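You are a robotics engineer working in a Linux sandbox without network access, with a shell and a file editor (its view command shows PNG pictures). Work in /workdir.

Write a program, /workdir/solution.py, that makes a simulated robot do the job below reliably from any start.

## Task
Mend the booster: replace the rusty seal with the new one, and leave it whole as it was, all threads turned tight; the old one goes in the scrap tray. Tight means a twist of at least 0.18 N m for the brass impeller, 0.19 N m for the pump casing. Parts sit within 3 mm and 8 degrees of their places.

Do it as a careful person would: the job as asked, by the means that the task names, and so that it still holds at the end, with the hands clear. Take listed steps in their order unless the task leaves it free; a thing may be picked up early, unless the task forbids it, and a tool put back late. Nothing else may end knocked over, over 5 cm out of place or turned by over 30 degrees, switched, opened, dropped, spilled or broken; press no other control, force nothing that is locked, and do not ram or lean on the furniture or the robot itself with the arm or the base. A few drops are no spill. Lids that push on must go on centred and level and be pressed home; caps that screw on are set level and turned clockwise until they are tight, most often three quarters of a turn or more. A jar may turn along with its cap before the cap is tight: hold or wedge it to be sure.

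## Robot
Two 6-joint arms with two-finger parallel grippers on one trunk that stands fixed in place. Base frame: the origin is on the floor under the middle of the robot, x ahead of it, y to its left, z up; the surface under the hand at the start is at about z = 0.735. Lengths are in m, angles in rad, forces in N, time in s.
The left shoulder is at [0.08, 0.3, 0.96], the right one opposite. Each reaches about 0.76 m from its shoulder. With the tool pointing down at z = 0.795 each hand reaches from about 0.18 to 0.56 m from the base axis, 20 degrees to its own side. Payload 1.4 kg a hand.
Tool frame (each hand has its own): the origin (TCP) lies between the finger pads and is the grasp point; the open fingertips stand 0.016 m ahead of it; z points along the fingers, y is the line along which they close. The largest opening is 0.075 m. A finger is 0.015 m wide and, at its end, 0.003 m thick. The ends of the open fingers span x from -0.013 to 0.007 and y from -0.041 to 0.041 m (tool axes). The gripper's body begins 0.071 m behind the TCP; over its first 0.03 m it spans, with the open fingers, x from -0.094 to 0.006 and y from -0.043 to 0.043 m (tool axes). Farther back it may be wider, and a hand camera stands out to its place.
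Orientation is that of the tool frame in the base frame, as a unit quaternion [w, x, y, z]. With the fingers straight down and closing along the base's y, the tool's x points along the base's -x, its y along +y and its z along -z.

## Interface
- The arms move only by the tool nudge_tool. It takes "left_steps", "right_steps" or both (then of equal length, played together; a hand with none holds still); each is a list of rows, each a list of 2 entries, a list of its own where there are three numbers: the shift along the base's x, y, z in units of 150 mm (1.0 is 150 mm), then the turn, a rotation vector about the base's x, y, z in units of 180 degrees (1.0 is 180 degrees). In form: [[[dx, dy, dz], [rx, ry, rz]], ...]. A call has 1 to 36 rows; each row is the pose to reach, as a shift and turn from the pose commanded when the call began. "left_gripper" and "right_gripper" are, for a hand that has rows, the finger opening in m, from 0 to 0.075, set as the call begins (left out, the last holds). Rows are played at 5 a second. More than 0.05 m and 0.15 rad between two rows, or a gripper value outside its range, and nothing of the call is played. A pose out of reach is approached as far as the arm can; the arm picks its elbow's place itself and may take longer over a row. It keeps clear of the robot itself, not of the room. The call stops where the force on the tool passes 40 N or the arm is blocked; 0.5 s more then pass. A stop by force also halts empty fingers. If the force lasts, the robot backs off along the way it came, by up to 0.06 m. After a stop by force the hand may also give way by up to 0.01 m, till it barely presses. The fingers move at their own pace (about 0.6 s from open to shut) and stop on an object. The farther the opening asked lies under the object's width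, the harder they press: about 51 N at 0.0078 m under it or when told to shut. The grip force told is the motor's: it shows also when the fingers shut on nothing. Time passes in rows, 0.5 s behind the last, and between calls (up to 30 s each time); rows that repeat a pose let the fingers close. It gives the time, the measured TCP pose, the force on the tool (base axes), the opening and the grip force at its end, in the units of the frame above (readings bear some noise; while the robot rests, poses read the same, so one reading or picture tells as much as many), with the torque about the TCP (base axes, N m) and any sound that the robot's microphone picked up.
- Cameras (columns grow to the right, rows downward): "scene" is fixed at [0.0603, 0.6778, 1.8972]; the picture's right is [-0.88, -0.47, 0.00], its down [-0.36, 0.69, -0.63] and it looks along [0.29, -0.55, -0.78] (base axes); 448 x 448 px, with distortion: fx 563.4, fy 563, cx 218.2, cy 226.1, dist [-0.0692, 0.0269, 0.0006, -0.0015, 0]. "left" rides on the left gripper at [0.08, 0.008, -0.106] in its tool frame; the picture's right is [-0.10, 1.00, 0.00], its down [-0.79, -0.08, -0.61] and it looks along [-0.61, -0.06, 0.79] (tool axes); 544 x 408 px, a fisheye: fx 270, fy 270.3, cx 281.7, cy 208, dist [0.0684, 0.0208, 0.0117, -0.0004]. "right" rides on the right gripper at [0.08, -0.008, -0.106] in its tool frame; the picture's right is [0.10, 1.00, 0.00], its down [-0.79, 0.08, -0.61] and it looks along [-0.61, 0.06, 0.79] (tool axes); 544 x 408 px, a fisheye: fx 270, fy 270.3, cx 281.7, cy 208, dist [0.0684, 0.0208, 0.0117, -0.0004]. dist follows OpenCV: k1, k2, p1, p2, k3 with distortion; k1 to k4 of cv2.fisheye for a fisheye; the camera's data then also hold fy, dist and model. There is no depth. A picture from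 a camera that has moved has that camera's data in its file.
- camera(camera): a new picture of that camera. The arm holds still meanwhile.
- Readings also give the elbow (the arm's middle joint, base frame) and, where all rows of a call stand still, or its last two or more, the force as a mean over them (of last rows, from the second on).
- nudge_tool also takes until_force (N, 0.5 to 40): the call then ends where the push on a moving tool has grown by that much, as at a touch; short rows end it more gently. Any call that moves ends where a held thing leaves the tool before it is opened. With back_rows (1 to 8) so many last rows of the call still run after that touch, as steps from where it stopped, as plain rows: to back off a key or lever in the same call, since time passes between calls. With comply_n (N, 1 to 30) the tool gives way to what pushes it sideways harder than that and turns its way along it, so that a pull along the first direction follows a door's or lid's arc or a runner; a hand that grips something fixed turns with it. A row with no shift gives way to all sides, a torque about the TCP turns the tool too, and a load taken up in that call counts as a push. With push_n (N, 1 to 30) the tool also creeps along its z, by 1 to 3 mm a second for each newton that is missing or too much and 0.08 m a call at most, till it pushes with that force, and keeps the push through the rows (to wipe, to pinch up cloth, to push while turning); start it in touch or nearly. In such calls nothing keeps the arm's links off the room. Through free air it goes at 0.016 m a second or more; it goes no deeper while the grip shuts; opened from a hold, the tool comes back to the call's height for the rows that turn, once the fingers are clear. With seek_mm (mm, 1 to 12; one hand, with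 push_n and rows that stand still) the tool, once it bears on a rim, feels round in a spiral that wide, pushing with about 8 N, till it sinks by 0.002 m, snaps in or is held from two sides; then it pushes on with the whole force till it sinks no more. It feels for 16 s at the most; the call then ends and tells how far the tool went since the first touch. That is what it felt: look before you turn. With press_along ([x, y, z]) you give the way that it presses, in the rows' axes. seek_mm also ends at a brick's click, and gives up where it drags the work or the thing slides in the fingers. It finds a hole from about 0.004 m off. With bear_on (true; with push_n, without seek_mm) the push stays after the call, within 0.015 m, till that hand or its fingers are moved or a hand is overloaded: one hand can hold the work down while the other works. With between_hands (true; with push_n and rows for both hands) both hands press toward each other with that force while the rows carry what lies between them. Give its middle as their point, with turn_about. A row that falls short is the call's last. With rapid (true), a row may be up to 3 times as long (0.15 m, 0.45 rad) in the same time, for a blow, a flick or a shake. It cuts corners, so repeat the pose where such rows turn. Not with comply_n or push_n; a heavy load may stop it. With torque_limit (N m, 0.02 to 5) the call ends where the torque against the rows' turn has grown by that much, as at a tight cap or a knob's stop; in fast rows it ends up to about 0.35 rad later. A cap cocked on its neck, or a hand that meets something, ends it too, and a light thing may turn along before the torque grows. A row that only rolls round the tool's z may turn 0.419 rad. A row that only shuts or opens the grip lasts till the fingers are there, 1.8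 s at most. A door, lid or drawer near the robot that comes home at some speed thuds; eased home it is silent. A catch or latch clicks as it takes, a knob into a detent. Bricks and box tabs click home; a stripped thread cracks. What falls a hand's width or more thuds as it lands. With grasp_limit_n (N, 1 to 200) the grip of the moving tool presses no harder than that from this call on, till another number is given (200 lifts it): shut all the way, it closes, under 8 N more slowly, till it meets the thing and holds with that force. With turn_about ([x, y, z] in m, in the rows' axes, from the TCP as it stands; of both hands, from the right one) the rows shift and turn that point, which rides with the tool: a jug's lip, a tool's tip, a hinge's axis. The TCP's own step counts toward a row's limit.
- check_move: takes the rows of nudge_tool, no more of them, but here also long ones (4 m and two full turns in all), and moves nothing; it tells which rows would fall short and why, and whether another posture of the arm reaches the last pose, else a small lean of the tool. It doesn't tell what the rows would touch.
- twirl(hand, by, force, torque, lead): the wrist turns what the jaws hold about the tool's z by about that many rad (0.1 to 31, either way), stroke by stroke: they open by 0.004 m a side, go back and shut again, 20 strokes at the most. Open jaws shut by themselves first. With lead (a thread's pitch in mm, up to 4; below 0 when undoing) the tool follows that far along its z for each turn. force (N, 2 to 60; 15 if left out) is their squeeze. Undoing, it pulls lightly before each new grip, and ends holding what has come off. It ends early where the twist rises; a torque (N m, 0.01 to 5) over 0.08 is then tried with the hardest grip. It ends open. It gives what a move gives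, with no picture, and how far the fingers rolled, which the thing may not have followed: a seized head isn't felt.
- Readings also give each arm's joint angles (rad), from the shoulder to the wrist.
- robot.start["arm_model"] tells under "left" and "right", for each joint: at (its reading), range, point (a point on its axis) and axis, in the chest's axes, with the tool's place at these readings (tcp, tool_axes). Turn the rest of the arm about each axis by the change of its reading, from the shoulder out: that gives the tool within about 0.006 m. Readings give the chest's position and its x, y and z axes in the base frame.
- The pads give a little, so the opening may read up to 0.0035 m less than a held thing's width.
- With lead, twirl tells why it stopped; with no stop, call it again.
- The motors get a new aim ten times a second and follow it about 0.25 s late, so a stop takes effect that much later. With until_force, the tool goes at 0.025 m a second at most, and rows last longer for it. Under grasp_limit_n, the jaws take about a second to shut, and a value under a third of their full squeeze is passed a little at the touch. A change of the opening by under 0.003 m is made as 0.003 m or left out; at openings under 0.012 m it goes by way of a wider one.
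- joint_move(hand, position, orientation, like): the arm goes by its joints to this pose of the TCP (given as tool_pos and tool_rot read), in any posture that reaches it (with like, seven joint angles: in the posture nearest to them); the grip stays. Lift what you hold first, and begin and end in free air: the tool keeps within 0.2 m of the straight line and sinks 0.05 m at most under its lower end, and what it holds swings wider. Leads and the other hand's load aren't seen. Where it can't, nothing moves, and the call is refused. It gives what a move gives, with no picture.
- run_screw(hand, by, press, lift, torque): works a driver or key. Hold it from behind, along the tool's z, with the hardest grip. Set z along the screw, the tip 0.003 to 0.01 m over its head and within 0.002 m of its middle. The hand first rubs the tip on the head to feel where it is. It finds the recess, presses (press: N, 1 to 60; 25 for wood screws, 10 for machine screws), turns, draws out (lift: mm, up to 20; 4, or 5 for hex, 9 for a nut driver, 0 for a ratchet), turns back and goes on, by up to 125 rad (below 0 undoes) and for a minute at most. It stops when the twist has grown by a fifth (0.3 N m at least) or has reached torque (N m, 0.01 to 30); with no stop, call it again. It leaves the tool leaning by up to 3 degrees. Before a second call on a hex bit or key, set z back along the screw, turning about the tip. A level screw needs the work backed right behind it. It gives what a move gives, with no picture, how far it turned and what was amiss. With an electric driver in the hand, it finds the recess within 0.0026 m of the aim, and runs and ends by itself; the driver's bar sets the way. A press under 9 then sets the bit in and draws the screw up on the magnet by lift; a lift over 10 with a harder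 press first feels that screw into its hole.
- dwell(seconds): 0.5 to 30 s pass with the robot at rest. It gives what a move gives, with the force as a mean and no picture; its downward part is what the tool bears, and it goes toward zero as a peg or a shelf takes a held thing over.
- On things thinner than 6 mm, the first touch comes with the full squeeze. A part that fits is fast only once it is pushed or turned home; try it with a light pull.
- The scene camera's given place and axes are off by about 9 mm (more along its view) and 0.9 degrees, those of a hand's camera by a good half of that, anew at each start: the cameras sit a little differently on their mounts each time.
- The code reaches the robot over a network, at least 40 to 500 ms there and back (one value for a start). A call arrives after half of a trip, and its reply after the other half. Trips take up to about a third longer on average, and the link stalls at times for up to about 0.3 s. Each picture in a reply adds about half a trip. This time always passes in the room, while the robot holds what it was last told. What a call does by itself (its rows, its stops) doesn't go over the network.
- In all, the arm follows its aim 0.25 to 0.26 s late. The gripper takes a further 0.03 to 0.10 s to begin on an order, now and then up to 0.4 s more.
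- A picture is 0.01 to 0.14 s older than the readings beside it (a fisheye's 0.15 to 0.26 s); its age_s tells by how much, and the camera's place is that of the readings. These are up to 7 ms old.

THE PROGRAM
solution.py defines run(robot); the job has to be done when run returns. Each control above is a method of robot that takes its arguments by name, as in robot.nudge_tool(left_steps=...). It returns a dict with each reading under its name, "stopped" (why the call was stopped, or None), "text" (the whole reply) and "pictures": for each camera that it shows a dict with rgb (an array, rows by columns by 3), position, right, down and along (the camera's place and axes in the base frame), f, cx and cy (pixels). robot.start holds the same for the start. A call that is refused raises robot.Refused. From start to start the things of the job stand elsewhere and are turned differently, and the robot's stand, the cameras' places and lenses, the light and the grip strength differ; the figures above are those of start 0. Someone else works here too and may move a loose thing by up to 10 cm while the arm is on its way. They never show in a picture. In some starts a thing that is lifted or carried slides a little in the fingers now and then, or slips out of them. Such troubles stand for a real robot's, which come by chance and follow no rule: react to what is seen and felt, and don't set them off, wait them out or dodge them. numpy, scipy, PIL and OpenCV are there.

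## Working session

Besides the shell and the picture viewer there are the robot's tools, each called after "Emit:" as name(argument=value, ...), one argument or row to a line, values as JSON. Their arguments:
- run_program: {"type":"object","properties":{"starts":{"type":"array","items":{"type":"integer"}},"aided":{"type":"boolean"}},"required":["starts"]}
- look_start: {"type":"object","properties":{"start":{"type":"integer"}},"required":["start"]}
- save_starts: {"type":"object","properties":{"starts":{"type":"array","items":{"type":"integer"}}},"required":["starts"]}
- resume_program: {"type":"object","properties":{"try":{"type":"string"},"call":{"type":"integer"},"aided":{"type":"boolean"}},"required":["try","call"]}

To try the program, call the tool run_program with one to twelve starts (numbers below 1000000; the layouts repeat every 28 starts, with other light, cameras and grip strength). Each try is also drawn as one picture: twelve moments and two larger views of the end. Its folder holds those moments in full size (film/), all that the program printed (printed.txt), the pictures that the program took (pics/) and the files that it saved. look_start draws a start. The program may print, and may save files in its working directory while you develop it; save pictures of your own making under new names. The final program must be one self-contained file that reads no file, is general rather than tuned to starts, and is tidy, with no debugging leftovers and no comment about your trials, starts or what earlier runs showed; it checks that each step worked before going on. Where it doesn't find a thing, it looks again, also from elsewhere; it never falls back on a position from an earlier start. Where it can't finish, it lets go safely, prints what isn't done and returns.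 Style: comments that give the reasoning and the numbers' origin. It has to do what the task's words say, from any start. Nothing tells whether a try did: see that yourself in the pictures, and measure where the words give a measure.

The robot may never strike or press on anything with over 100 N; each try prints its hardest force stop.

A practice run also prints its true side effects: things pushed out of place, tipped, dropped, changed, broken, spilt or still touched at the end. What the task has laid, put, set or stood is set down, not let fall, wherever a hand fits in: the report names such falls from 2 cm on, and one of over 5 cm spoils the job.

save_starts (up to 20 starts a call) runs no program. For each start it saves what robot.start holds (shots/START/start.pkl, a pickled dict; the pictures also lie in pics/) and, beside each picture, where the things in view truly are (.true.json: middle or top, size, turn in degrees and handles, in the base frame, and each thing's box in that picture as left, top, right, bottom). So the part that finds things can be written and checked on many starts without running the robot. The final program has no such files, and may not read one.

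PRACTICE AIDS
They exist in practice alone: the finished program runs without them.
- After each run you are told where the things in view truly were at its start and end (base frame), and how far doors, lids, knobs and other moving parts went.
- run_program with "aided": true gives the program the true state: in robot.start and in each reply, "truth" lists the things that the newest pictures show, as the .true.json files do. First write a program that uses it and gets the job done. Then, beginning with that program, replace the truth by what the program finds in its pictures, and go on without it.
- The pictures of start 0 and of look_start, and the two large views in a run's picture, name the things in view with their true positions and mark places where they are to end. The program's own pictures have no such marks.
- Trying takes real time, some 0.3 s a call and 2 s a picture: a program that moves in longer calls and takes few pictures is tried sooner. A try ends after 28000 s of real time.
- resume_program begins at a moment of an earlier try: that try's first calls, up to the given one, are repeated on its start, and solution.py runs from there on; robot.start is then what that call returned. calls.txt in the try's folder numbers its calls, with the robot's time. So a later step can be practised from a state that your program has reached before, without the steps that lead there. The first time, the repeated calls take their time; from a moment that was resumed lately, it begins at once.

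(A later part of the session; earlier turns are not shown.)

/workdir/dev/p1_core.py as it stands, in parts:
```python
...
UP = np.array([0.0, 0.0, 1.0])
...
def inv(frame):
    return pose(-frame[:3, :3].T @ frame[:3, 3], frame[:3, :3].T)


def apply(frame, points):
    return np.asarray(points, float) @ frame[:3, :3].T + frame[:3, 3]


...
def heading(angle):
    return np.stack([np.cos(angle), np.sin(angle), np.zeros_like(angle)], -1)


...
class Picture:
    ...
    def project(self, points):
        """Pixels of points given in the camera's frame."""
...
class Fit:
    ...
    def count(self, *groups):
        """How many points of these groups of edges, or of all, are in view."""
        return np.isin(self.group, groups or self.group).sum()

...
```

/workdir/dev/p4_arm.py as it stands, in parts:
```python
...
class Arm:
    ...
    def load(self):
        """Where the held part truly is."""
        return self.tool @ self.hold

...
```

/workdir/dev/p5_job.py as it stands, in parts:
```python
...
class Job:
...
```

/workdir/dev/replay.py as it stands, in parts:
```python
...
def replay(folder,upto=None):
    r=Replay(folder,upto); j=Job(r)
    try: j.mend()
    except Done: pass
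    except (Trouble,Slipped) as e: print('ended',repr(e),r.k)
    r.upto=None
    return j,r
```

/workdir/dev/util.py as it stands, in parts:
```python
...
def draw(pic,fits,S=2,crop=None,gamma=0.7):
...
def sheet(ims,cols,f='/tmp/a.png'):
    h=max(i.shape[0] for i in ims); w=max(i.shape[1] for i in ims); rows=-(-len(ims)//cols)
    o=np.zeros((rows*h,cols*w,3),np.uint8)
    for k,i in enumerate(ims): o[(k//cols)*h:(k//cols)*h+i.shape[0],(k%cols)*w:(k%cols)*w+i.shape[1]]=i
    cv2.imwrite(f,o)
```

Emit:
run_program(
  starts=[1,2,3,4,5,6],
  aided=true,
)

```text
start 1: the program ran to its end; ended at 1219 s after 606 calls; force stops 0; side effects: none; picture: runs/023_start1/film.png
truly, at the start (base frame, m): new seal middle [0.38, 0.07, 0.757], turned -12.0 degrees; pump casing middle [0.432, -0.05, 0.876], turned -90.0 degrees; scrap tray top [0.502, -0.305, 0.751], turned -90.0 degrees; scrap tray middle [0.502, -0.305, 0.759], turned -90.0 degrees; booster pump body middle [0.439, -0.05, 0.808], turned -90.0 degrees; seal repair kit board middle [0.432, -0.05, 0.757], turned -90.0 degrees; seal repair leaflet middle [0.784, -0.137, 0.868], turned -74.0 degrees
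truly, at the end (base frame, m): new seal middle [0.433, -0.05, 0.849], turned -20.0 degrees; white diffuser middle [0.434, -0.05, 0.863], turned -90.0 degrees; pump casing middle [0.433, -0.05, 0.876], turned -56.0 degrees; rusty seal middle [0.505, -0.303, 0.761], turned -125.0 degrees; scrap tray top [0.502, -0.305, 0.751], turned -90.0 degrees; scrap tray middle [0.502, -0.305, 0.759], turned -90.0 degrees; booster pump body middle [0.44, -0.05, 0.808], turned -90.0 degrees; seal repair kit board middle [0.432, -0.05, 0.757], turned -90.0 degrees
calls 606 pics 75 t 1218.5 cpu 18

start 2: the program ran to its end; ended at 227 s after 100 calls; force stops 0; side effects: none; picture: runs/023_start2/film.png
truly, at the start (base frame, m): new seal middle [0.281, 0.214, 0.757], turned 151.0 degrees; brass impeller middle [0.382, 0.05, 0.866], turned -90.0 degrees; pump casing middle [0.382, 0.05, 0.876], turned -90.0 degrees; scrap tray top [0.452, -0.205, 0.751], turned -90.0 degrees; scrap tray middle [0.452, -0.205, 0.759], turned -90.0 degrees; booster pump body middle [0.389, 0.05, 0.808], turned -90.0 degrees; seal repair kit board middle [0.382, 0.05, 0.757], turned -90.0 degrees; seal repair leaflet middle [0.743, 0.107, 0.868], turned -86.0 degrees
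truly, at the end (base frame, m): new seal middle [0.281, 0.214, 0.757], turned 151.0 degrees; white diffuser middle [0.365, 0.158, 0.771], turned -71.0 degrees; brass impeller middle [0.382, 0.05, 0.866], turned -90.0 degrees; pump casing middle [0.423, 0.209, 0.783], turned -45.0 degrees; rusty seal middle [0.382, 0.05, 0.849], turned -90.0 degrees; scrap tray top [0.452, -0.205, 0.751], turned -90.0 degrees; booster pump body middle [0.389, 0.05, 0.808], turned -90.0 degrees; seal repair kit board middle [0.382, 0.05, 0.757], turned -90.0 degrees; scrap tray middle [0.452, -0.205, 0.759], turned -90.0 degrees; seal repair leaflet middle [0.743, 0.107, 0.868], turned -86.0 degrees
^^^^^^^^^^^^^^^^^^^^^^^^^^^
  File "solution.py", line 1514, in g
    try: r=f(self,*a,**k)
           ~^^^^^^^^^^^^^
  File "solution.py", line 1216, in put_down
    self.travel(arm, raised(target, 0.03) @ inv(arm.hold))
    ~~~~~~~~~~~^^^^^^^^^^^^^^^^^^^^^^^^^^^^^^^^^^^^^^^^^^^
  File "solution.py", line 1093, in travel
    arm.go(raised(target, max(high + 0.005 - apply(target, PADS)[2], 0)), target, grip=grip)
    ~~~~~~^^^^^^^^^^^^^^^^^^^^^^^^^^^^^^^^^^^^^^^^^^^^^^^^^^^^^^^^^^^^^^^^^^^^^^^^^^^^^^^^^^
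  File "solution.py", line 804, in go
    stop = self.play(rows[1:] + rows[-1:], grip)
  File "solution.py", line 1514, in g
    try: r=f(self,*a,**k)
           ~^^^^^^^^^^^^^
  File "solution.py", line 772, in play
    return self.send(commands, grip, **options)
           ~~~~~~~~~^^^^^^^^^^^^^^^^^^^^^^^^^^^
  File "solution.py", line 791, in send
    raise Slipped
<run_path>.Slipped

calls 100 pics 17 t 227.0 cpu 5

start 3: the program ran to its end; ended at 1217 s after 577 calls; force stops 0; side effects: none; picture: runs/023_start3/film.png
truly, at the start (base frame, m): new seal middle [0.416, 0.284, 0.757], turned -114.0 degrees; pump casing middle [0.432, 0.05, 0.876], turned -90.0 degrees; scrap tray middle [0.502, -0.205, 0.759], turned -90.0 degrees; booster pump body middle [0.439, 0.05, 0.808], turned -90.0 degrees; seal repair kit board middle [0.432, 0.05, 0.757], turned -90.0 degrees
truly, at the end (base frame, m): pump casing middle [0.432, 0.05, 0.876], turned -64.0 degrees; rusty seal middle [0.51, -0.199, 0.761], turned -122.0 degrees; scrap tray top [0.502, -0.205, 0.751], turned -90.0 degrees; scrap tray middle [0.502, -0.205, 0.759], turned -90.0 degrees; booster pump body middle [0.439, 0.05, 0.808], turned -90.0 degrees; seal repair kit board middle [0.432, 0.05, 0.757], turned -90.0 degrees
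calls 577 pics 77 t 1216.9 cpu 17

start 4: the program ran to its end; ended at 726 s after 306 calls; force stops 0; side effects: none; picture: runs/023_start4/film.png
truly, at the start (base frame, m): new seal middle [0.303, 0.211, 0.757], turned -132.0 degrees; pump casing middle [0.432, 0.0, 0.876], turned -90.0 degrees; scrap tray top [0.502, -0.255, 0.751], turned -90.0 degrees; scrap tray middle [0.502, -0.255, 0.759], turned -90.0 degrees; booster pump body middle [0.439, 0.0, 0.808], turned -90.0 degrees; seal repair kit board middle [0.432, 0.0, 0.757], turned -90.0 degrees; seal repair leaflet middle [0.778, -0.093, 0.868], turned -74.0 degrees
truly, at the end (base frame, m): new seal middle [0.432, 0.001, 0.849], turned -140.0 degrees; white diffuser middle [0.36, -0.277, 0.771], turned -124.0 degrees; brass impeller middle [0.49, -0.123, 0.754], turned -22.0 degrees; pump casing middle [0.373, -0.159, 0.783], turned -66.0 degrees; rusty seal middle [0.51, -0.253, 0.761], turned -124.0 degrees; scrap tray top [0.502, -0.255, 0.751], turned -90.0 degrees; booster pump body middle [0.439, 0.0, 0.808], turned -90.0 degrees; scrap tray middle [0.502, -0.255, 0.759], turned -90.0 degrees; seal repair kit board middle [0.432, 0.0, 0.757], turned -90.0 degrees; seal repair leaflet middle [0.778, -0.093, 0.868], turned -74.0 degrees
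440, in put_on
    if self.insert(arm) > 0.004:
       ~~~~~~~~~~~^^^^^
  File "solution.py", line 1514, in g
    try: r=f(self,*a,**k)
           ~^^^^^^^^^^^^^
  File "solution.py", line 1362, in insert
    self.travel(arm, centred(max(self.top(), part.ledges[0]) + 0.013) @ inv(arm.hold))
    ~~~~~~~~~~~^^^^^^^^^^^^^^^^^^^^^^^^^^^^^^^^^^^^^^^^^^^^^^^^^^^^^^^^^^^^^^^^^^^^^^^
  File "solution.py", line 1092, in travel
    arm.go(raised(start, rise), step=0.015)
    ~~~~~~^^^^^^^^^^^^^^^^^^^^^^^^^^^^^^^^^
  File "solution.py", line 804, in go
    stop = self.play(rows[1:] + rows[-1:], grip)
  File "solution.py", line 1514, in g
    try: r=f(self,*a,**k)
           ~^^^^^^^^^^^^^
  File "solution.py", line 772, in play
    return self.send(commands, grip, **options)
           ~~~~~~~~~^^^^^^^^^^^^^^^^^^^^^^^^^^^
  File "solution.py", line 791, in send
    raise Slipped
<run_path>.Slipped

calls 306 pics 45 t 725.9 cpu 11

start 5: the program ran to its end; ended at 1220 s after 603 calls; force stops 0; side effects: none; picture: runs/023_start5/film.png
truly, at the start (base frame, m): new seal middle [0.334, 0.097, 0.757], turned 59.0 degrees; brass impeller middle [0.432, -0.1, 0.866], turned -90.0 degrees; pump casing middle [0.432, -0.1, 0.876], turned -90.0 degrees; scrap tray top [0.502, -0.355, 0.751], turned -90.0 degrees; scrap tray middle [0.502, -0.355, 0.759], turned -90.0 degrees; booster pump body middle [0.439, -0.1, 0.808], turned -90.0 degrees; seal repair kit board middle [0.432, -0.1, 0.757], turned -90.0 degrees
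truly, at the end (base frame, m): new seal middle [0.432, -0.1, 0.849], turned 49.0 degrees; white diffuser middle [0.433, -0.1, 0.863], turned -90.0 degrees; brass impeller middle [0.432, -0.1, 0.866], turned -46.0 degrees; pump casing middle [0.432, -0.1, 0.876], turned -62.0 degrees; rusty seal middle [0.506, -0.356, 0.761], turned -125.0 degrees; scrap tray top [0.502, -0.355, 0.751], turned -90.0 degrees; scrap tray middle [0.502, -0.355, 0.759], turned -90.0 degrees; booster pump body middle [0.439, -0.1, 0.808], turned -90.0 degrees; seal repair kit board middle [0.432, -0.1, 0.757], turned -90.0 degrees
calls 603 pics 78 t 1219.9 cpu 18

start 6: the program ran to its end; ended at 436 s after 195 calls; force stops 0; side effects: none; picture: runs/023_start6/film.png
truly, at the start (base frame, m): new seal middle [0.276, 0.113, 0.757], turned -8.0 degrees; brass impeller middle [0.382, -0.05, 0.866], turned -90.0 degrees; pump casing middle [0.382, -0.05, 0.876], turned -90.0 degrees; scrap tray top [0.452, -0.305, 0.751], turned -90.0 degrees; scrap tray middle [0.452, -0.305, 0.759], turned -90.0 degrees; booster pump body middle [0.389, -0.05, 0.808], turned -90.0 degrees; seal repair kit board middle [0.382, -0.05, 0.757], turned -90.0 degrees; seal repair leaflet middle [0.698, 0.02, 0.868], turned -81.0 degrees
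truly, at the end (base frame, m): new seal middle [0.276, 0.113, 0.757], turned -8.0 degrees; white diffuser middle [0.325, -0.37, 0.771], turned -142.0 degrees; brass impeller middle [0.534, -0.107, 0.773], turned -146.0 degrees; pump casing middle [0.323, -0.209, 0.783], turned -70.0 degrees; rusty seal middle [0.382, -0.05, 0.849], turned -90.0 degrees; scrap tray top [0.452, -0.305, 0.751], turned -90.0 degrees; booster pump body middle [0.389, -0.05, 0.808], turned -90.0 degrees; scrap tray middle [0.452, -0.305, 0.759], turned -90.0 degrees; seal repair kit board middle [0.382, -0.05, 0.757], turned -90.0 degrees; seal repair leaflet middle [0.698, 0.02, 0.868], turned -81.0 degrees
^^^^^^^^^^^^^^^^^^^^^^^^^^^
  File "solution.py", line 1514, in g
    try: r=f(self,*a,**k)
           ~^^^^^^^^^^^^^
  File "solution.py", line 1216, in put_down
    self.travel(arm, raised(target, 0.03) @ inv(arm.hold))
    ~~~~~~~~~~~^^^^^^^^^^^^^^^^^^^^^^^^^^^^^^^^^^^^^^^^^^^
  File "solution.py", line 1093, in travel
    arm.go(raised(target, max(high + 0.005 - apply(target, PADS)[2], 0)), target, grip=grip)
    ~~~~~~^^^^^^^^^^^^^^^^^^^^^^^^^^^^^^^^^^^^^^^^^^^^^^^^^^^^^^^^^^^^^^^^^^^^^^^^^^^^^^^^^^
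  File "solution.py", line 804, in go
    stop = self.play(rows[1:] + rows[-1:], grip)
  File "solution.py", line 1514, in g
    try: r=f(self,*a,**k)
           ~^^^^^^^^^^^^^
  File "solution.py", line 772, in play
    return self.send(commands, grip, **options)
           ~~~~~~~~~^^^^^^^^^^^^^^^^^^^^^^^^^^^
  File "solution.py", line 791, in send
    raise Slipped
<run_path>.Slipped

calls 195 pics 28 t 435.5 cpu 7
```

```bash
cd /workdir; awk '/put_on impeller/{f=1} f' runs/023_start1/log.txt | cut -c1-235 | grep -v "settle\|^.\{14\}  look r \[[^|]*$" | head -120
```

```text
 305  599.7 == put_on impeller
 305  599.7   == pick impeller
 305  599.7     plan_pick right [74.3 27.0]
 309  609.6     standing impeller True sh 0.83 c 0.94 [63.2 -119.5 746.1] [-0.0] err [0.2 -0.5 -0.9] ttilt 0 tyaw -22.0
 311  611.7     standing impeller True sh 0.88 c 0.94 [62.3 -121.0 747.6] [-0.0] err [-0.7 -2.0 0.6] ttilt 0 tyaw -22.0
 316  619.0     lower True to 766.9 lag [3.1] [1.2 1.6 17.6] [2.1 -0.4 10.9] [0.6 -0.1 3.2] [-0.4 -0.5 0.3]
 317  621.6     grip True w 0.051 pads-place [-0.0 -0.6 13.2]
 317  621.6   == insert right
 320  627.2     look r [-3.4 1.2 896.0] y34 sh 0.95/244 sur [-1.4 0.5 -1.3] [-0.3 0.2 0.1] pump [0.0 0.0] [-0.0] | LOAD [-2.9 2.1 882.2] [-0.1 -0.3] sh 0.80 c 0.86 hold [3.3 0.4 19.7] err [0.0 0.1 0.2] ttilt 1 tyaw -62.0
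 326  639.7     lower True to 876.0 lag [-0.6] [0.8 -0.1 4.1] [0.3 -0.3 2.4] [0.7 -0.2 0.3]
 327  639.7     look r [-0.3 -1.1 889.7] y34 sh 0.95/239 sur [-0.4 -0.1 -0.4] [0.0 -0.1 -0.0] pump [0.0 0.0] [-0.0] | LOAD [0.6 0.2 875.6] [0.4 -0.7] sh 0.78 c 0.87 hold [2.9 0.6 20.3] err [0.7 1.2 -0.4] ttilt 1 tyaw -62.0
 335  648.1     lower True to 866.0 lag [-0.0] [0.3 0.7 9.6] [0.1 0.7 9.5] [-0.6 0.4 8.4] [-0.1 0.5 8.0] [-0.1 0.1 6.5] [0.2 -0.1 5.1] [-0.4 0.1 2.8] [0.6 -0.1 0.3]
 338  651.1     lower False to 858.8 lag [5.3] [0.9 0.4 4.9] [0.7 0.6 4.0] [0.7 0.7 3.8]
 339  651.1     look r [0.2 -0.1 877.1] y34 sh 0.95/221 sur [0.5 0.4 0.5] [-0.0 0.1 0.1] pump [0.0 0.0] [-0.0] | LOAD [-0.2 -0.3 863.5] [0.4 0.2] sh 0.79 c 0.88 hold [4.5 0.3 19.0] err [-0.2 -0.2 0.5] ttilt 0 tyaw -63.0
 339  651.1   == screw_on right
 340  655.5     swing [-65.9] made [-65.3] lag [0.5] T 0.07 F [-6.0, -4.6, 0.5] w 0.0507 err [0.5 -2.0 1.2] ttilt 0 tyaw -129.0
 342  658.7     free False [0.6]
 348  672.6     grip True w 0.0504 pads-place [-0.1 -0.4 6.2]
 349  679.9     swing [-131.9] made [-131.6] lag [0.4] T 0.07 F [-3.8, -4.4, 1.1] w 0.0501 err [0.9 0.1 0.6] ttilt 0 tyaw 102.0
 356  696.9     grip True w 0.051 pads-place [-0.2 0.3 9.1]
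 357  704.1     swing [-131.6] made [-131.2] lag [0.3] T 0.06 F [-5.3, -5.2, 0.0] w 0.051 err [0.0 0.0 -0.3] ttilt 0 tyaw -29.0
 364  721.0     grip True w 0.0507 pads-place [0.1 1.7 8.2]
 365  728.2     swing [-131.9] made [-131.5] lag [0.5] T 0.07 F [-4.1, -4.9, -0.3] w 0.0504 err [2.1 -1.3 0.6] ttilt 0 tyaw -163.0
 371  742.1     grip True w 0.051 pads-place [-0.1 -0.2 7.3]
 372  749.3     swing [-132.0] made [-131.7] lag [0.5] T 0.07 F [-2.2, -2.2, 0.7] w 0.051 err [0.9 -1.1 0.0] ttilt 0 tyaw 66.0
 378  763.2     grip True w 0.0513 pads-place [-0.3 -0.8 7.9]
 379  770.4     swing [-131.9] made [-131.1] lag [0.9] T 0.03 F [-0.8, -1.2, -0.2] w 0.0513 err [0.6 -1.3 0.6] ttilt 0 tyaw -66.0
 386  787.5     grip True w 0.0498 pads-place [-0.1 0.2 7.5]
 387  794.7     swing [-131.6] made [-130.6] lag [0.9] T 0.06 F [-2.7, -2.0, 0.3] w 0.0498 err [0.6 -0.7 0.2] ttilt 0 tyaw 164.0
 394  811.8     grip True w 0.0513 pads-place [-0.4 -0.0 6.0]
 395  819.0     swing [-131.6] made [-131.6] lag [0.1] T 0.03 F [-1.9, -2.4, -0.9] w 0.0513 err [-0.4 -0.2 0.8] ttilt 0 tyaw 33.0
 401  833.0     grip True w 0.051 pads-place [0.4 -0.2 7.0]
 402  835.9     swing [-43.9] made [-43.4] lag [0.7] T 0.06 F [0.2, 1.0, 1.8] w 0.051 err [1.2 0.3 0.4] ttilt 0 tyaw -10.0
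 403  842.7     swing [-34.4] made [-34.6] lag [0.5] T 0.02 F [1.8, 0.7, 0.5] w 0.051 err [1.1 0.7 0.5] ttilt 0 tyaw -45.0
 404  851.9     swing [-34.4] made [-32.6] lag [2.3] T 0.27 F [-0.2, -1.1, 0.2] w 0.051 err [1.3 0.2 0.6] ttilt 0 tyaw -78.0
 405  858.2         STOP stopped in row 15 (right hand): the torque grew by the amount asked; the commanded pose is now the measured on
 405  858.2     swing [-21.5] made [-15.6] lag [0.0] T -0.01 F [0.4, -0.1, -0.6] w 0.0513 err [1.2 -0.4 1.0] ttilt 0 tyaw -84.0
 406  859.4       swing [-1.3] made [-0.2] lag [1.0] T 0.16 F [0.3, -1.2, 0.0] w 0.0513 err [1.0 -0.1 0.9] ttilt 0 tyaw -84.0
 407  860.6       swing [-1.3] made [-0.5] lag [1.7] T 0.23 F [0.1, -1.0, 0.2] w 0.0513 err [1.0 -0.2 0.9] ttilt 0 tyaw -84.0
 408  861.9       swing [-1.3] made [-1.6] lag [1.4] T 0.31 F [-3.2, -4.7, 0.2] w 0.0513 err [2.0 -0.7 0.9] ttilt 0 tyaw -84.0
 409  863.1       swing [-1.3] made [-1.3] lag [1.3] T 0.26 F [-0.7, -2.3, 0.4] w 0.051 err [2.2 -0.7 1.1] ttilt 0 tyaw -84.0
 410  864.3       swing [-1.3] made [-1.2] lag [1.4] T 0.22 F [-0.8, -1.4, 0.0] w 0.051 err [2.9 -1.0 0.8] ttilt 0 tyaw -84.0
 411  865.5       swing [-1.3] made [-1.6] lag [1.1] T 0.16 F [1.0, 0.1, 0.8] w 0.0507 err [3.4 -1.3 0.9] ttilt 0 tyaw -84.0
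 411  865.5     TIGHT False 0.16
 418  882.7     grip True w 0.0513 pads-place [0.9 -0.6 6.6]
 419  883.9         STOP stopped in row 3 (right hand): the torque grew by the amount asked; the commanded pose is now the measured one
 419  883.9     swing [-34.4] made [-0.2] lag [0.0] T -0.04 F [-0.9, -0.5, -0.4] w 0.0513 err [-0.1 0.3 -0.2] ttilt 0 tyaw -84.0
 420  885.1       swing [-1.3] made [-0.1] lag [1.1] T 0.17 F [3.2, 0.7, 1.0] w 0.0513 err [-0.2 0.3 0.0] ttilt 0 tyaw -84.0
 421  886.4       swing [-1.3] made [-0.3] lag [2.1] T 0.42 F [5.9, 1.2, 0.7] w 0.0513 err [-1.0 1.4 0.4] ttilt 0 tyaw -85.0
 422  887.5       swing [-1.3] made [-0.9] lag [2.4] T 0.35 F [0.8, 0.0, -0.6] w 0.0513 err [-0.1 0.2 0.2] ttilt 0 tyaw -85.0
 423  888.8       swing [-1.3] made [-1.7] lag [2.0] T 0.29 F [1.6, 0.2, -0.5] w 0.0513 err [-0.7 0.3 0.3] ttilt 0 tyaw -85.0
 424  890.0       swing [-1.3] made [-1.1] lag [2.1] T 0.31 F [1.9, -1.2, 0.7] w 0.0513 err [-0.1 -0.3 0.3] ttilt 0 tyaw -85.0
 425  891.2       swing [-1.3] made [-1.5] lag [1.9] T 0.46 F [0.4, -1.3, 0.5] w 0.0513 err [-0.5 -0.1 0.3] ttilt 0 tyaw -85.0
 426  892.6       swing [-1.3] made [-1.9] lag [1.3] T 0.26 F [5.1, 0.4, 0.4] w 0.0513 err [-0.2 0.1 0.7] ttilt 0 tyaw -85.0
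 426  892.6     TIGHT False 0.26
 427  895.8         STOP stopped in row 13 (right hand): the torque grew by the amount asked; the commanded pose is now the measured on
 427  895.8     swing [-34.4] made [-11.5] lag [0.0] T 0.03 F [-0.1, -0.5, 0.3] w 0.0498 err [1.1 4.8 0.6] ttilt 0 tyaw -85.0
 428  897.0       swing [-1.3] made [-0.2] lag [1.1] T 0.17 F [2.7, 0.5, 1.9] w 0.0498 err [1.4 4.5 0.6] ttilt 0 tyaw -85.0
 429  898.2       swing [-1.3] made [-0.2] lag [2.1] T 0.25 F [1.4, -1.0, 1.1] w 0.0498 err [0.9 5.2 0.5] ttilt 0 tyaw -85.0
 430  899.4       swing [-1.3] made [-0.6] lag [2.8] T 0.45 F [1.1, -0.4, 0.7] w 0.0498 err [1.1 5.2 0.4] ttilt 0 tyaw -86.0
 431  900.6       swing [-1.3] made [-0.7] lag [3.4] T 0.54 F [1.4, -1.2, -0.3] w 0.0498 err [1.1 5.6 0.4] ttilt 0 tyaw -86.0
 431  900.6     TIGHT True 0.54
 435  904.6   look r [-0.8 2.9 902.3] y79 sh 0.93/221 sur [-1.4 0.6 0.7] [0.2 -0.4 -0.2] pump [0.0 0.0] [-0.0]
 435  904.6   on_pump impeller sh 0.79 c 0.88 [0.1 0.9 859.0] [-0.0 -0.6] err [0.1 0.8 0.0] ttilt 0 tyaw -86.0
 435  904.6 == put_on diffuser
 435  904.6   == pick diffuser
 435  904.6     plan_pick right [-5.1 27.0]
 438  909.9     standing diffuser True sh 0.94 c 0.87 [-77.1 -279.9 745.4] [-0.0] err [0.9 -1.9 -1.6] ttilt 0 tyaw -129.0
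 440  911.8     standing diffuser True sh 0.90 c 0.89 [-77.7 -280.4 746.4] [-0.0] err [0.3 -2.4 -0.6] ttilt 0 tyaw -129.0
 448  924.1     lower True to 784.7 lag [2.2] [1.8 -0.5 34.6] [0.2 -0.3 27.8] [-1.2 0.2 20.2] [1.2 0.3 12.7] [-0.8 0.0 5.3] [0.4 0.4 1.0]
 449  926.9     grip True w 0.06 pads-place [0.1 0.0 33.7]
 449  926.9   == insert right
 452  933.1     look r [-1.1 -4.4 923.8] y33 sh 0.94/227 sur [-0.2 -1.6 -0.2] [-0.6 0.5 -0.2] pump [0.0 0.0] [-0.0] | LOAD [-2.8 -5.1 890.5] [1.1 0.8] sh 0.83 c 0.71 hold [13.8 0.6 36.3] err [-0.3 0.2 0.5] ttilt 2 tyaw -91.0
 457  943.0     lower False to 877.0 lag [0.7] [0.9 0.6 9.9] [-1.1 -1.0 3.1] [0.3 0.6 3.5]
 458  943.0     look r [0.7 2.0 914.0] y34 sh 0.92/216 sur [-0.6 1.1 0.2] [0.0 0.1 0.3] pump [0.0 0.0] [-0.0] | LOAD [-0.3 1.6 880.8] [-0.2 -0.2] sh 0.88 c 0.69 hold [13.9 0.5 36.1] err [-0.4 -0.5 0.8] ttilt 0 tyaw -90.0
 470  955.4     lower True to 867.0 lag [-0.2] [-0.5 -0.2 12.6] [-0.7 -0.3 11.0] [-0.7 -0.3 11.1] [-0.4 -0.3 8.1] [2.4 1.6 8.9] [-0.1 -0.2 4.5] [-0.5 -0.2 3.4] [-0.1 0.0 2.7] [0.1 0.5 1.0]
 476  961.4     lower True to 853.0 lag [3.3] [0.2 0.7 13.7] [-0.1 0.8 12.0] [-0.5 -0.1 8.7] [-0.6 -0.1 5.3] [-0.1 0.1 2.5] [0.7 0.5 1.0]
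 477  961.4     look r [2.0 1.3 887.1] y34 sh 0.95/184 sur [0.1 0.3 -0.1] [-0.0 -0.0 0.0] pump [0.0 0.0] [-0.0] | LOAD [1.0 0.8 853.8] [0.2 0.1] sh 0.89 c 0.61 hold [13.9 0.4 36.3] err [0.0 -0.2 0.8] ttilt 0 tyaw -90.0
 486  970.7     lower True to 843.0 lag [0.6] [0.5 0.4 9.9] [-0.4 -0.4 8.3] [0.0 -0.3 5.9] [0.5 -0.5 4.9] [0.4 -0.5 5.0] [0.0 -0.1 4.8] [-0.8 -0.6 3.0] [-0.5 -0.2 2.5] [-0.9 0.0 0.1]
 489  973.7     lower False to 835.0 lag [6.1] [0.1 -0.2 5.9] [0.5 -0.0 4.7] [0.5 -0.0 4.6]
 490  973.7     look r [1.7 0.5 873.2] y34 sh 0.95/180 sur [0.1 0.1 0.3] [-0.1 0.1 0.0] pump [0.0 0.0] [-0.0] | LOAD [0.7 0.0 839.8] [0.4 0.2] sh 0.77 c 0.48 hold [13.8 0.4 36.5] err [-0.1 0.1 0.8] ttilt 0 tyaw -90.0
 493  977.9   look r [1.7 -0.3 916.9] y34 sh 0.96/195 sur [0.2 -0.7 -0.6] [0.0 -0.0 -0.1] pump [0.0 0.0] [-0.0]
 493  977.9   on_pump diffuser sh 0.78 c 0.82 [0.3 -0.3 839.5] [0.3 0.4] err [-0.6 -0.2 0.5] ttilt 0 tyaw -90.0
 493  977.9 == put_on casing
 493  977.9   == pick casing
 493  977.9     plan_pick right [16.5 27.0]
 496  981.6     standing casing True sh 0.83 c 0.93 [-56.8 -158.9 745.5] [17.0] err [1.2 0.1 -1.5] ttilt 0 tyaw -73.0
 498  983.5     standing casing True sh 0.84 c 0.97 [-57.7 -159.4 747.0] [16.3] err [0.3 -0.4 0.0] ttilt 0 tyaw -73.0
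 504  991.9     lower True to 820.3 lag [2.1] [2.0 1.4 23.3] [0.8 -0.9 15.2] [0.5 0.2 8.6] [0.1 0.1 1.3] [-0.2 -0.3 -0.4]
 505  994.3     grip True w 0.0396 pads-place [-0.4 -0.6 66.9]
 505  994.3   == insert right
 508  999.7     look r [-3.3 -4.7 963.3] y34 sh 0.96/212 sur [-0.6 -0.7 -0.9] [-0.2 0.2 -0.1] pump [0.0 0.0] [-0.0] | LOAD [-4.4 -4.9 897.2] [0.6 0.5] sh 0.86 c 0.91 hold [27.8 0.6 66.0] err [0.0 0.4 1.2] ttilt 1 tyaw -56.0
 517 1015.8     lower True to 885.0 lag [-3.2] [1.3 0.9 16.2] [-2.1 -1.4 9.7] [-0.1 -0.0 9.0] [-0.6 0.5 4.6] [0.3 0.6 3.2] [0.0 0.2 -0.8]
 518 1015.8     look r [0.1 0.4 950.2] y34 sh 0.96/200 sur [-0.2 0.6 -0.1] [-0.1 0.1 0.1] pump [0.0 0.0] [-0.0] | LOAD [-0.3 0.8 884.2] [0.0 -0.0] sh 0.87 c 0.93 hold [27.8 0.7 66.0] err [0.7 0.7 1.2] ttilt 0 tyaw -55.0
 528 1026.2     lower True to 875.0 lag [-3.2] [0.2 0.1 9.3] [0.2 0.1 7.5] [-0.0 -0.0 5.4] [0.6 -1.0 2.9] [0.2 0.1 2.9] [1.4 0.3 2.1] [0.9 0.1 2.1] [0.5 0.3 2.0] [-1.0 -0.6 -0.7]
 540 1038.3     lower False to 842.0 lag [4.6] [-3.1 -1.8 20.2] [-3.0 -1.9 17.5] [-2.3 -2.5 15.1] [-3.2 -1.7 12.4] [-2.1 -1.4 11.2] [-2.4 -1.0 8.8] [-2.1 -0.5 5.9] [0.6 1.4 4.2] [0.6 1.4 4.1]
 541 1038.3     look r [0.7 0.3 912.4] y34 sh 0.96/189 sur [0.4 -0.2 0.3] [-0.0 -0.0 0.0] pump [0.0 0.0] [-0.0] | LOAD [0.8 1.2 846.3] [-0.3 -0.4] sh 0.75 c 0.86 hold [27.9 0.7 66.0] err [0.6 1.0 0.3] ttilt 0 tyaw -55.0
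 541 1038.3   == screw_on right
 542 1043.2     swing [-66.4] made [-65.5] lag [1.0] T 0.06 F [-2.4, -1.5, -0.1] w 0.0396 err [1.1 -1.8 1.0] ttilt 0 tyaw -121.0
 544 1046.5     free False [0.5]
 552 1065.5     grip True w 0.0396 pads-place [-0.3 1.2 69.7]
 553 1072.2     swing [-120.3] made [-119.3] lag [0.8] T 0.05 F [-0.1, -1.3, 0.4] w 0.0396 err [-0.9 -0.1 0.6] ttilt 0 tyaw 119.0
 561 1091.5     grip True w 0.0396 pads-place [-1.4 0.1 67.7]
 562 1098.3     swing [-121.0] made [-121.1] lag [-0.1] T 0.01 F [-3.5, -4.2, -1.2] w 0.0396 err [-4.6 2.6 0.4] ttilt 0 tyaw -3.0
 570 1117.7     grip True w 0.0396 pads-place [-3.2 -0.8 66.7]
 571 1124.3     swing [-120.1] made [-120.1] lag [0.2] T 0.06 F [-8.1, -7.5, -3.2] w 0.0396 err [-7.7 2.9 0.5] ttilt 0 tyaw -124.0
 577 1137.4     grip True w 0.0396 pads-place [-3.1 -1.6 66.8]
 578 1144.0     swing [-120.3] made [-120.2] lag [0.2] T 0.02 F [-4.3, -2.9, 0.7] w 0.0396 err [-7.2 2.5 0.7] ttilt 0 tyaw 117.0
 586 1163.1     grip True w 0.0396 pads-place [-3.8 0.6 67.8]
 587 1169.7     swing [-119.9] made [-119.3] lag [0.4] T 0.07 F [0.8, 0.6, 0.6] w 0.0396 err [-11.9 4.3 0.7] ttilt 0 tyaw -2.0
 595 1189.6     grip True w 0.0399 pads-place [-5.3 -0.4 67.5]
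 596 1198.2     swing [-34.4] made [-32.4] lag [2.2] T 0.18 F [-3.4, -0.7, 0.2] w 0.0399 err [-5.8 -2.8 0.1] ttilt 0 tyaw -34.0
 597 1205.7         STOP stopped in row 23 (right hand): the torque grew by the amount asked; the commanded pose is now the measured on
 597 1205.7     swing [-34.4] made [-21.6] lag [0.0] T -0.1 F [-0.3, 0.5, 0.2] w 0.0396 err [-9.6 -2.3 0.2] ttilt 0 tyaw -56.0
 598 1206.9       swing [-1.3] made [-0.1] lag [1.2] T 0.25 F [-0.5, -1.0, 1.0] w 0.0396 err [-10.2 -1.0 -0.3] ttilt 0 tyaw -56.0
 599 1208.2       swing [-1.3] made [-0.1] lag [2.4] T 0.38 F [1.6, -0.2, 0.3] w 0.0396 err [-9.9 -1.4 0.0] ttilt 0 tyaw -56.0
 600 1209.4       swing [-1.3] made [-0.2] lag [3.5] T 0.68 F [-0.9, -1.7, 0.7] w 0.0396 err [-10.1 -1.2 -0.1] ttilt 0 tyaw -56.0
 600 1209.4     TIGHT True 0.68
 604 1213.6   look r [-6.4 -4.5 941.9] y34 sh 0.95/217 sur [5.0 -6.9 -1.2] [0.0 1.1 -0.1] pump [0.1 0.2] [-0.2]
 604 1213.6   on_pump casing sh 0.67 c 0.87 [-0.2 0.6 840.3] [-0.3 -0.0] err [-1.4 0.6 0.3] ttilt 0 tyaw -56.0
```

```bash
cd /workdir; for s in 2 4 6; do grep -B7 -m1 Traceback runs/023_start$s/log.txt | cut -c1-230; echo; done; python - <<'E'
import pickle
for d in ('023_start2','023_start4','023_start6'):
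    R=pickle.load(open(f'runs/{d}/replies.pkl','rb'))
    r=R[-1]; print({k:v for k,v in r.items() if k not in('truth','pictures','text')})
E
```

```text
  96  215.1   lower True to 877.3 lag [2.7] [1.0 0.4 41.0] [-1.0 -0.5 33.2] [-0.6 -0.3 25.0] [-1.1 -0.1 15.6] [0.2 -0.2 8.3] [-0.8 0.7 -0.1]
  97  217.9   grip True w 0.06 pads-place [-0.1 0.7 31.4]
  97  217.9   == lift_out left
  99  222.8     look l [-1.6 0.6 919.6] y-41 sh 0.91/198 sur [0.4 -1.6 0.2] [0.2 0.3 -0.2] pump [0.0 0.0] [-0.0] | LOAD [-2.3 1.4 889.0] [0.6 -0.5] sh 0.77 c 0.78 hold [12.3 0.3 34.1] err [-0.0 0.2 1.0] ttilt 1 tyaw -90.0
  99  222.8   spot [-20.0 260.0 780.0] [0.6]
  99  222.8   == put_down left  
 100  227.0       STOP stopped in row 6 (left hand): the held thing left the tool; the commanded pose is now the measured one
 100  227.0 Traceback (most recent call last):

 298  706.2     look r [65.3 -122.7 789.9] y68 sh 0.96/251 sur [1.3 0.4 -0.6] [0.0 -0.1 0.2] pump [0.0 0.0] [-0.0]
 298  706.2     standing impeller True sh 0.85 c 0.91 [61.7 -123.0 747.8] [-0.0] err [-0.3 -2.0 0.8] ttilt 0 tyaw -22.0
 300  714.0     settle 2 [1.0 0.0 0.7] [-0.2 -0.2 -0.1]
 304  719.6     lower True to 767.2 lag [3.6] [0.4 1.7 20.8] [0.6 0.0 14.7] [0.1 0.8 8.1] [0.3 -0.5 1.0]
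 305  722.6     grip True w 0.0511 pads-place [-0.2 0.2 13.9]
 305  722.6   == insert right
 306  725.9       STOP stopped in row 6 (right hand): the held thing left the tool; the commanded pose is now the measured one
 306  725.9 Traceback (most recent call last):

 190  425.6   swing [131.8] made [131.0] lag [-0.7] T -0.02 F [-3.3, -1.7, -0.3] w 0.0512 err [-0.5 -2.1 -0.3] ttilt 1 tyaw 8.0
 191  427.1   free True [4.7]
 191  427.1   == lift_out right
 193  432.1     look r [-1.1 -2.7 886.6] y39 sh 0.95/237 sur [0.1 -1.0 0.0] [-0.4 0.0 0.5] pump [0.6 0.1] [0.8] | LOAD [-0.2 -1.9 878.5] [2.1 -0.2] sh 0.78 c 0.81 hold [0.4 0.1 14.8] err [1.0 0.1 0.5] ttilt 1 tyaw -57.0
 193  432.1   spot [60.0 -120.0 761.0] [64.8]
 193  432.1   == put_down right  
 195  435.5       STOP stopped in row 7 (right hand): the held thing left the tool; the commanded pose is now the measured one
 195  435.5 Traceback (most recent call last):

{'stopped': 'stopped in row 6 (left hand): the held thing left the tool; the commanded pose is now the measured one', 't': 227.0, 'left_tool_pos': [0.3703, 0.1803, 0.9391], 'left_tool_rot': [0.268, 0.171, 0.947, -0.037], 'left_force': [-2.2, 0.4, -0.5], 'left_ft_torque': [-0.01, 0.02, 0.03], 'left_width': 0.015, 'left_finger_force': 0.1, 'left_joint angles': [0.384, -0.079, 0.0, 2.115, 0.559, 1.606, 0.016], 'left_elbow': [0.0588, 0.3, 1.2229], 'right_tool_pos': [0.3507, -0.3645, 0.9901], 'right_tool_rot': [0.132, 0.0, 0.991, -0.014], 'right_force': [0.0, 0.5, 0.9], 'right_ft_torque': [0.02, -0.02, -0.01], 'right_width': 0.075, 'right_finger_force': 0.1, 'right_joint angles': [-0.202, 0.017, 0.0, 1.756, 1.105, 1.546, -0.201], 'right_elbow': [0.0839, -0.305, 1.2241], "left joints allow a turn about the tool's z of": [2.094, -2.094], 'chest position': [0.0, -0.0001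, 0.96], 'chest axes': [[1.0, 0.0, 0.0], [0.0, 1.0, 0.0], [0.0, 0.0, 1.0]], 'stopped in row 6 (left hand)': 'the held thing left the tool; the commanded pose is now the measured one'}
{'stopped': 'stopped in row 6 (right hand): the held thing left the tool; the commanded pose is now the measured one', 't': 725.9, 'left_tool_pos': [0.3315, 0.3601, 0.9879], 'left_tool_rot': [0.097, 0.004, 0.995, 0.001], 'left_force': [-0.6, -0.3, -0.1], 'left_ft_torque': [0.03, -0.05, 0.02], 'left_width': 0.0437, 'left_finger_force': 0.0, 'left_joint angles': [-0.208, 0.01, 0.0, 1.768, 1.173, 1.532, -0.211], 'left_elbow': [0.082, 0.305, 1.2242], 'right_tool_pos': [0.4931, -0.1236, 0.8337], 'right_tool_rot': [0.182, -0.564, 0.798, 0.114], 'right_force': [2.5, 0.7, 0.9], 'right_ft_torque': [-0.02, 0.05, -0.03], 'right_width': 0.0, 'right_finger_force': 32.5, 'right_joint angles': [0.344, 0.689, 0.0, 1.487, 0.663, 1.257, -0.838], 'right_elbow': [0.2369, -0.237, 1.1641], "right joints allow a turn about the tool's z of": [2.967, -1.222], 'chest position': [0.0002, -0.0001, 0.96], 'chest axes': [[1.0, 0.0, 0.0], [0.0, 1.0, 0.0], [0.0, 0.0, 1.0]], 'stopped in row 6 (right hand)': 'the held thing left the tool; the commanded pose is now the measured one'}
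{'stopped': 'stopped in row 7 (right hand): the held thing left the tool; the commanded pose is now the measured one', 't': 435.5, 'left_tool_pos': [0.3398, 0.3552, 0.9862], 'left_tool_rot': [0.107, 0.016, 0.994, -0.016], 'left_force': [-0.3, 0.5, 0.2], 'left_ft_torque': [0.02, 0.02, -0.01], 'left_width': 0.075, 'left_finger_force': 0.1, 'left_joint angles': [-0.204, 0.024, 0.0, 1.759, 1.155, 1.494, -0.229], 'left_elbow': [0.086, 0.3049, 1.2241], 'right_tool_pos': [0.4395, -0.171, 0.9105], 'right_tool_rot': [0.205, -0.52, 0.823, 0.102], 'right_force': [2.2, 0.5, 0.6], 'right_ft_torque': [0.01, 0.05, 0.02], 'right_width': 0.0325, 'right_finger_force': 0.0, 'right_joint angles': [0.278, 0.314, 0.0, 1.747, 0.73, 1.264, -0.796], 'right_elbow': [0.1579, -0.272, 1.2109], "right joints allow a turn about the tool's z of": [2.967, -1.222], 'chest position': [0.0001, -0.0001, 0.96], 'chest axes': [[1.0, 0.0, 0.0], [0.0, 1.0, 0.0], [0.0, 0.0, 1.0]], 'stopped in row 7 (right hand)': 'the held thing left the tool; the commanded pose is now the measured one'}
```

```bash
cd /workdir; awk '/put_on casing/{f=1} f' runs/023_start1/log.txt | grep " look r" | tail -7 | cut -c1-150; for s in 3 5; do awk '/put_on casing/{f=1} f' runs/023_start$s/log.txt | grep " look .*\|TIGHT" | tail -7 | cut -c1-150; done; cat > /tmp/t.py <<'E'
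exec(open('dev/env.py').read()); exec(open('dev/replay.py').read())
rec=[]
_l=Job.look
def look(j,arm,strained=False):
    p=_l(j,arm,strained); rec.append((j.robot.k,p,j.fit)); return p
Job.look=look
j,r=replay('runs/023_start1')
print([k for k,_,_ in rec[-8:]])
for k,p,f in rec[-7:]: print(k,(f.doubt*1000).round(1),(f.x*1000).round(1),[f.count(g) for g in range(7)])
sheet([draw(p,[f],2) for k,p,f in (rec[-2],)],1)
E
python /tmp/t.py
```

```text
 548 1054.1     look r [1.1 -0.8 917.5] y88 sh 0.93/161 sur [1.1 0.5 0.4] [-0.2 0.1 0.0] pump [0.0 0.0] [-0.0]
 557 1079.8     look r [-2.7 1.4 916.7] y89 sh 0.93/158 sur [-1.5 2.3 0.1] [0.1 -0.4 0.2] pump [0.0 0.0] [-0.0]
 566 1105.9     look r [-1.8 0.6 916.3] y88 sh 0.94/157 sur [-0.6 0.9 -0.0] [-0.1 -0.1 -0.0] pump [0.0 0.0] [-0.0]
 575 1132.0     look r [-1.4 -0.0 915.0] y88 sh 0.94/154 sur [-0.8 1.0 -0.0] [0.0 -0.2 -0.1] pump [0.0 0.0] [-0.0]
 582 1151.6     look r [-3.4 0.5 914.0] y87 sh 0.95/154 sur [-2.6 0.7 0.2] [0.0 -0.3 -0.3] pump [-1.7 -0.1] [-0.3]
 591 1178.2     look r [-4.2 2.8 913.1] y89 sh 0.94/154 sur [-1.6 1.9 -0.0] [0.1 -0.5 0.1] pump [-1.7 -0.1] [-0.3]
 604 1213.6   look r [-6.4 -4.5 941.9] y34 sh 0.95/217 sur [5.0 -6.9 -1.2] [0.0 1.1 -0.1] pump [0.1 0.2] [-0.2]
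 534 1091.5     look l [-0.8 0.6 917.1] y20 sh 0.95/167 sur [0.2 0.3 0.0] [0.0 -0.0 0.1] pump [0.0 0.0] [-0.0]
 541 1112.5     look l [-0.6 1.4 916.3] y19 sh 0.96/167 sur [-0.3 -0.3 -0.1] [-0.0 0.1 -0.1] pump [0.0 0.0] [-0.0]
 549 1136.7     look l [0.2 0.8 915.1] y19 sh 0.96/166 sur [-0.3 -0.4 -0.2] [0.1 0.0 -0.0] pump [0.0 0.0] [-0.0]
 556 1157.3     look l [0.6 2.0 913.8] y20 sh 0.97/168 sur [0.1 0.6 0.3] [-0.1 -0.0 -0.0] pump [0.0 0.0] [-0.0]
 564 1181.4     look l [-0.2 0.8 912.2] y20 sh 0.95/169 sur [0.2 0.1 -0.0] [0.0 -0.0 0.0] pump [0.0 0.0] [-0.0]
 571 1207.2     TIGHT True 0.67
 575 1211.6   look l [-1.1 0.9 942.1] y-34 sh 0.95/196 sur [-1.0 -0.5 0.3] [-0.1 0.2 -0.3] pump [0.0 0.0] [-0.0]
 560 1097.0     look r [-1.1 -0.0 915.9] y83 sh 0.95/153 sur [-0.0 -0.2 0.9] [-0.0 -0.0 -0.1] pump [0.0 0.0] [-0.0]
 567 1117.6     look r [-1.2 0.2 914.5] y83 sh 0.95/150 sur [0.3 0.3 -0.5] [-0.0 0.1 -0.0] pump [0.0 0.0] [-0.0]
 575 1141.0     look r [-0.2 1.1 914.0] y84 sh 0.95/149 sur [0.0 1.0 -0.0] [0.0 0.1 0.0] pump [0.0 0.0] [-0.0]
 582 1161.7     look r [-0.7 -0.7 912.8] y83 sh 0.96/149 sur [-0.2 -1.1 -0.1] [0.1 -0.1 -0.0] pump [0.0 0.0] [-0.0]
 589 1182.0     look r [-1.4 0.0 911.6] y83 sh 0.95/146 sur [-0.0 0.0 -0.1] [-0.1 0.1 0.0] pump [0.0 0.0] [-0.0]
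 597 1210.8     TIGHT True 0.76
 601 1215.0   look r [-0.2 -0.2 942.8] y28 sh 0.94/180 sur [-0.7 0.4 -0.8] [0.3 -0.0 0.4] pump [0.0 0.0] [-0.0]
[541, 548, 557, 566, 575, 582, 591, 604]
548 [1.  1.  0.4 1.6 4.  3.4 0.5 1.  3.5] [-1.2 -0.7 -0.7  2.8 -2.1 -0.1  0.   0.3  4.9] [np.int64(100), np.int64(47), np.int64(0), np.int64(14), np.int64(0), np.int64(0), np.int64(0)]
557 [0.8 0.8 0.4 1.6 2.8 3.6 0.4 1.  3.7] [ 1.6 -2.2  0.1 -1.6  7.8 -3.1  0.8  0.1  5.4] [np.int64(100), np.int64(44), np.int64(0), np.int64(14), np.int64(0), np.int64(0), np.int64(0)]
566 [0.7 0.6 0.4 1.7 2.1 3.5 0.3 1.  3.7] [ 0.8 -1.  -0.3  2.1  2.3  0.1  1.   0.1  5.4] [np.int64(98), np.int64(45), np.int64(0), np.int64(14), np.int64(0), np.int64(0), np.int64(0)]
575 [0.7 0.6 0.4 1.8 2.2 3.4 0.3 1.  3.6] [ 1.3 -0.9  0.1 -0.7  3.9  1.6  1.3  0.   5.7] [np.int64(94), np.int64(46), np.int64(0), np.int64(14), np.int64(0), np.int64(0), np.int64(0)]
582 [0.7 0.6 0.4 1.7 2.1 3.4 0.3 1.  3.6] [ 1.1 -0.8 -0.2 -0.3  4.5 -0.6  1.7  0.1  5.4] [np.int64(94), np.int64(46), np.int64(0), np.int64(14), np.int64(0), np.int64(0), np.int64(0)]
591 [0.7 0.6 0.4 1.7 2.3 3.4 0.4 1.  3.6] [ 1.9 -1.8  0.1 -1.1  8.8 -1.9  1.  -0.   2.5] [np.int64(95), np.int64(45), np.int64(0), np.int64(14), np.int64(0), np.int64(0), np.int64(0)]
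604 [0.6 0.4 0.5 1.2 2.3 2.1 0.3 0.9 2.2] [ -4.2   6.8  -0.7  -0.4 -19.    3.8  -1.8  -0.3  -1.4] [np.int64(126), np.int64(64), np.int64(13), np.int64(14), np.int64(0), np.int64(0), np.int64(0)]
```

View /tmp/a.png

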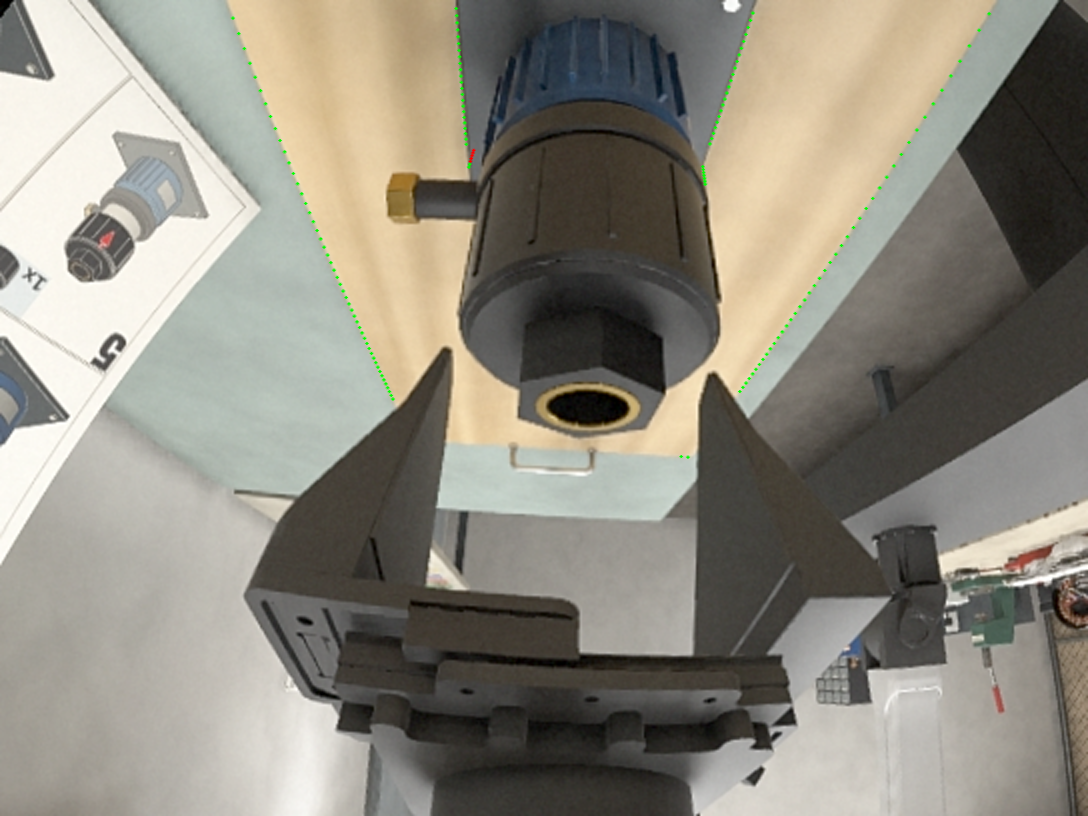

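```bash
cd /workdir; cat > /tmp/t.py <<'E'
exec(open('dev/env.py').read()); exec(open('dev/replay.py').read())
ims=[]
for s,idx in ((1,(1,14,22)),(3,(1,14,22))):
    rec=[]
    _l=Job.look
    def look(j,arm,strained=False):
        p=_l(j,arm,strained); rec.append((j.robot.k,p,j.fit)); return p
    Job.look=look
    j,r=replay(f'runs/023_start{s}',200)
    Job.look=_l
    for i in idx[:2]:
        k,p,f=rec[i]; eye=inv(f.frame)[:3,3]; a0=np.arctan2(eye[1],eye[0])
        A,Z=np.meshgrid(a0+np.linspace(-1.3,1.3,640),np.arange(0.852,0.802,-0.000125))
        P=0.042*heading(A)+Z[...,None]*UP
        im=cv2.remap(np.ascontiguousarray(p.data['rgb'][...,::-1]),p.project(apply(f.frame,P)).astype(np.float32),None,cv2.INTER_CUBIC)
        im=(255*(im/255.)**.6).astype(np.uint8)
        for z in range(805,852,5):
            y=int((0.852-z/1000)/0.000125); cv2.putText(im,str(z),(0,y+4),0,.4,(0,0,255)); im[y,30::8]=(0,255,0)
        ims.append(im)
sheet(ims,2)
E
python /tmp/t.py
```

```text
(no output)
```

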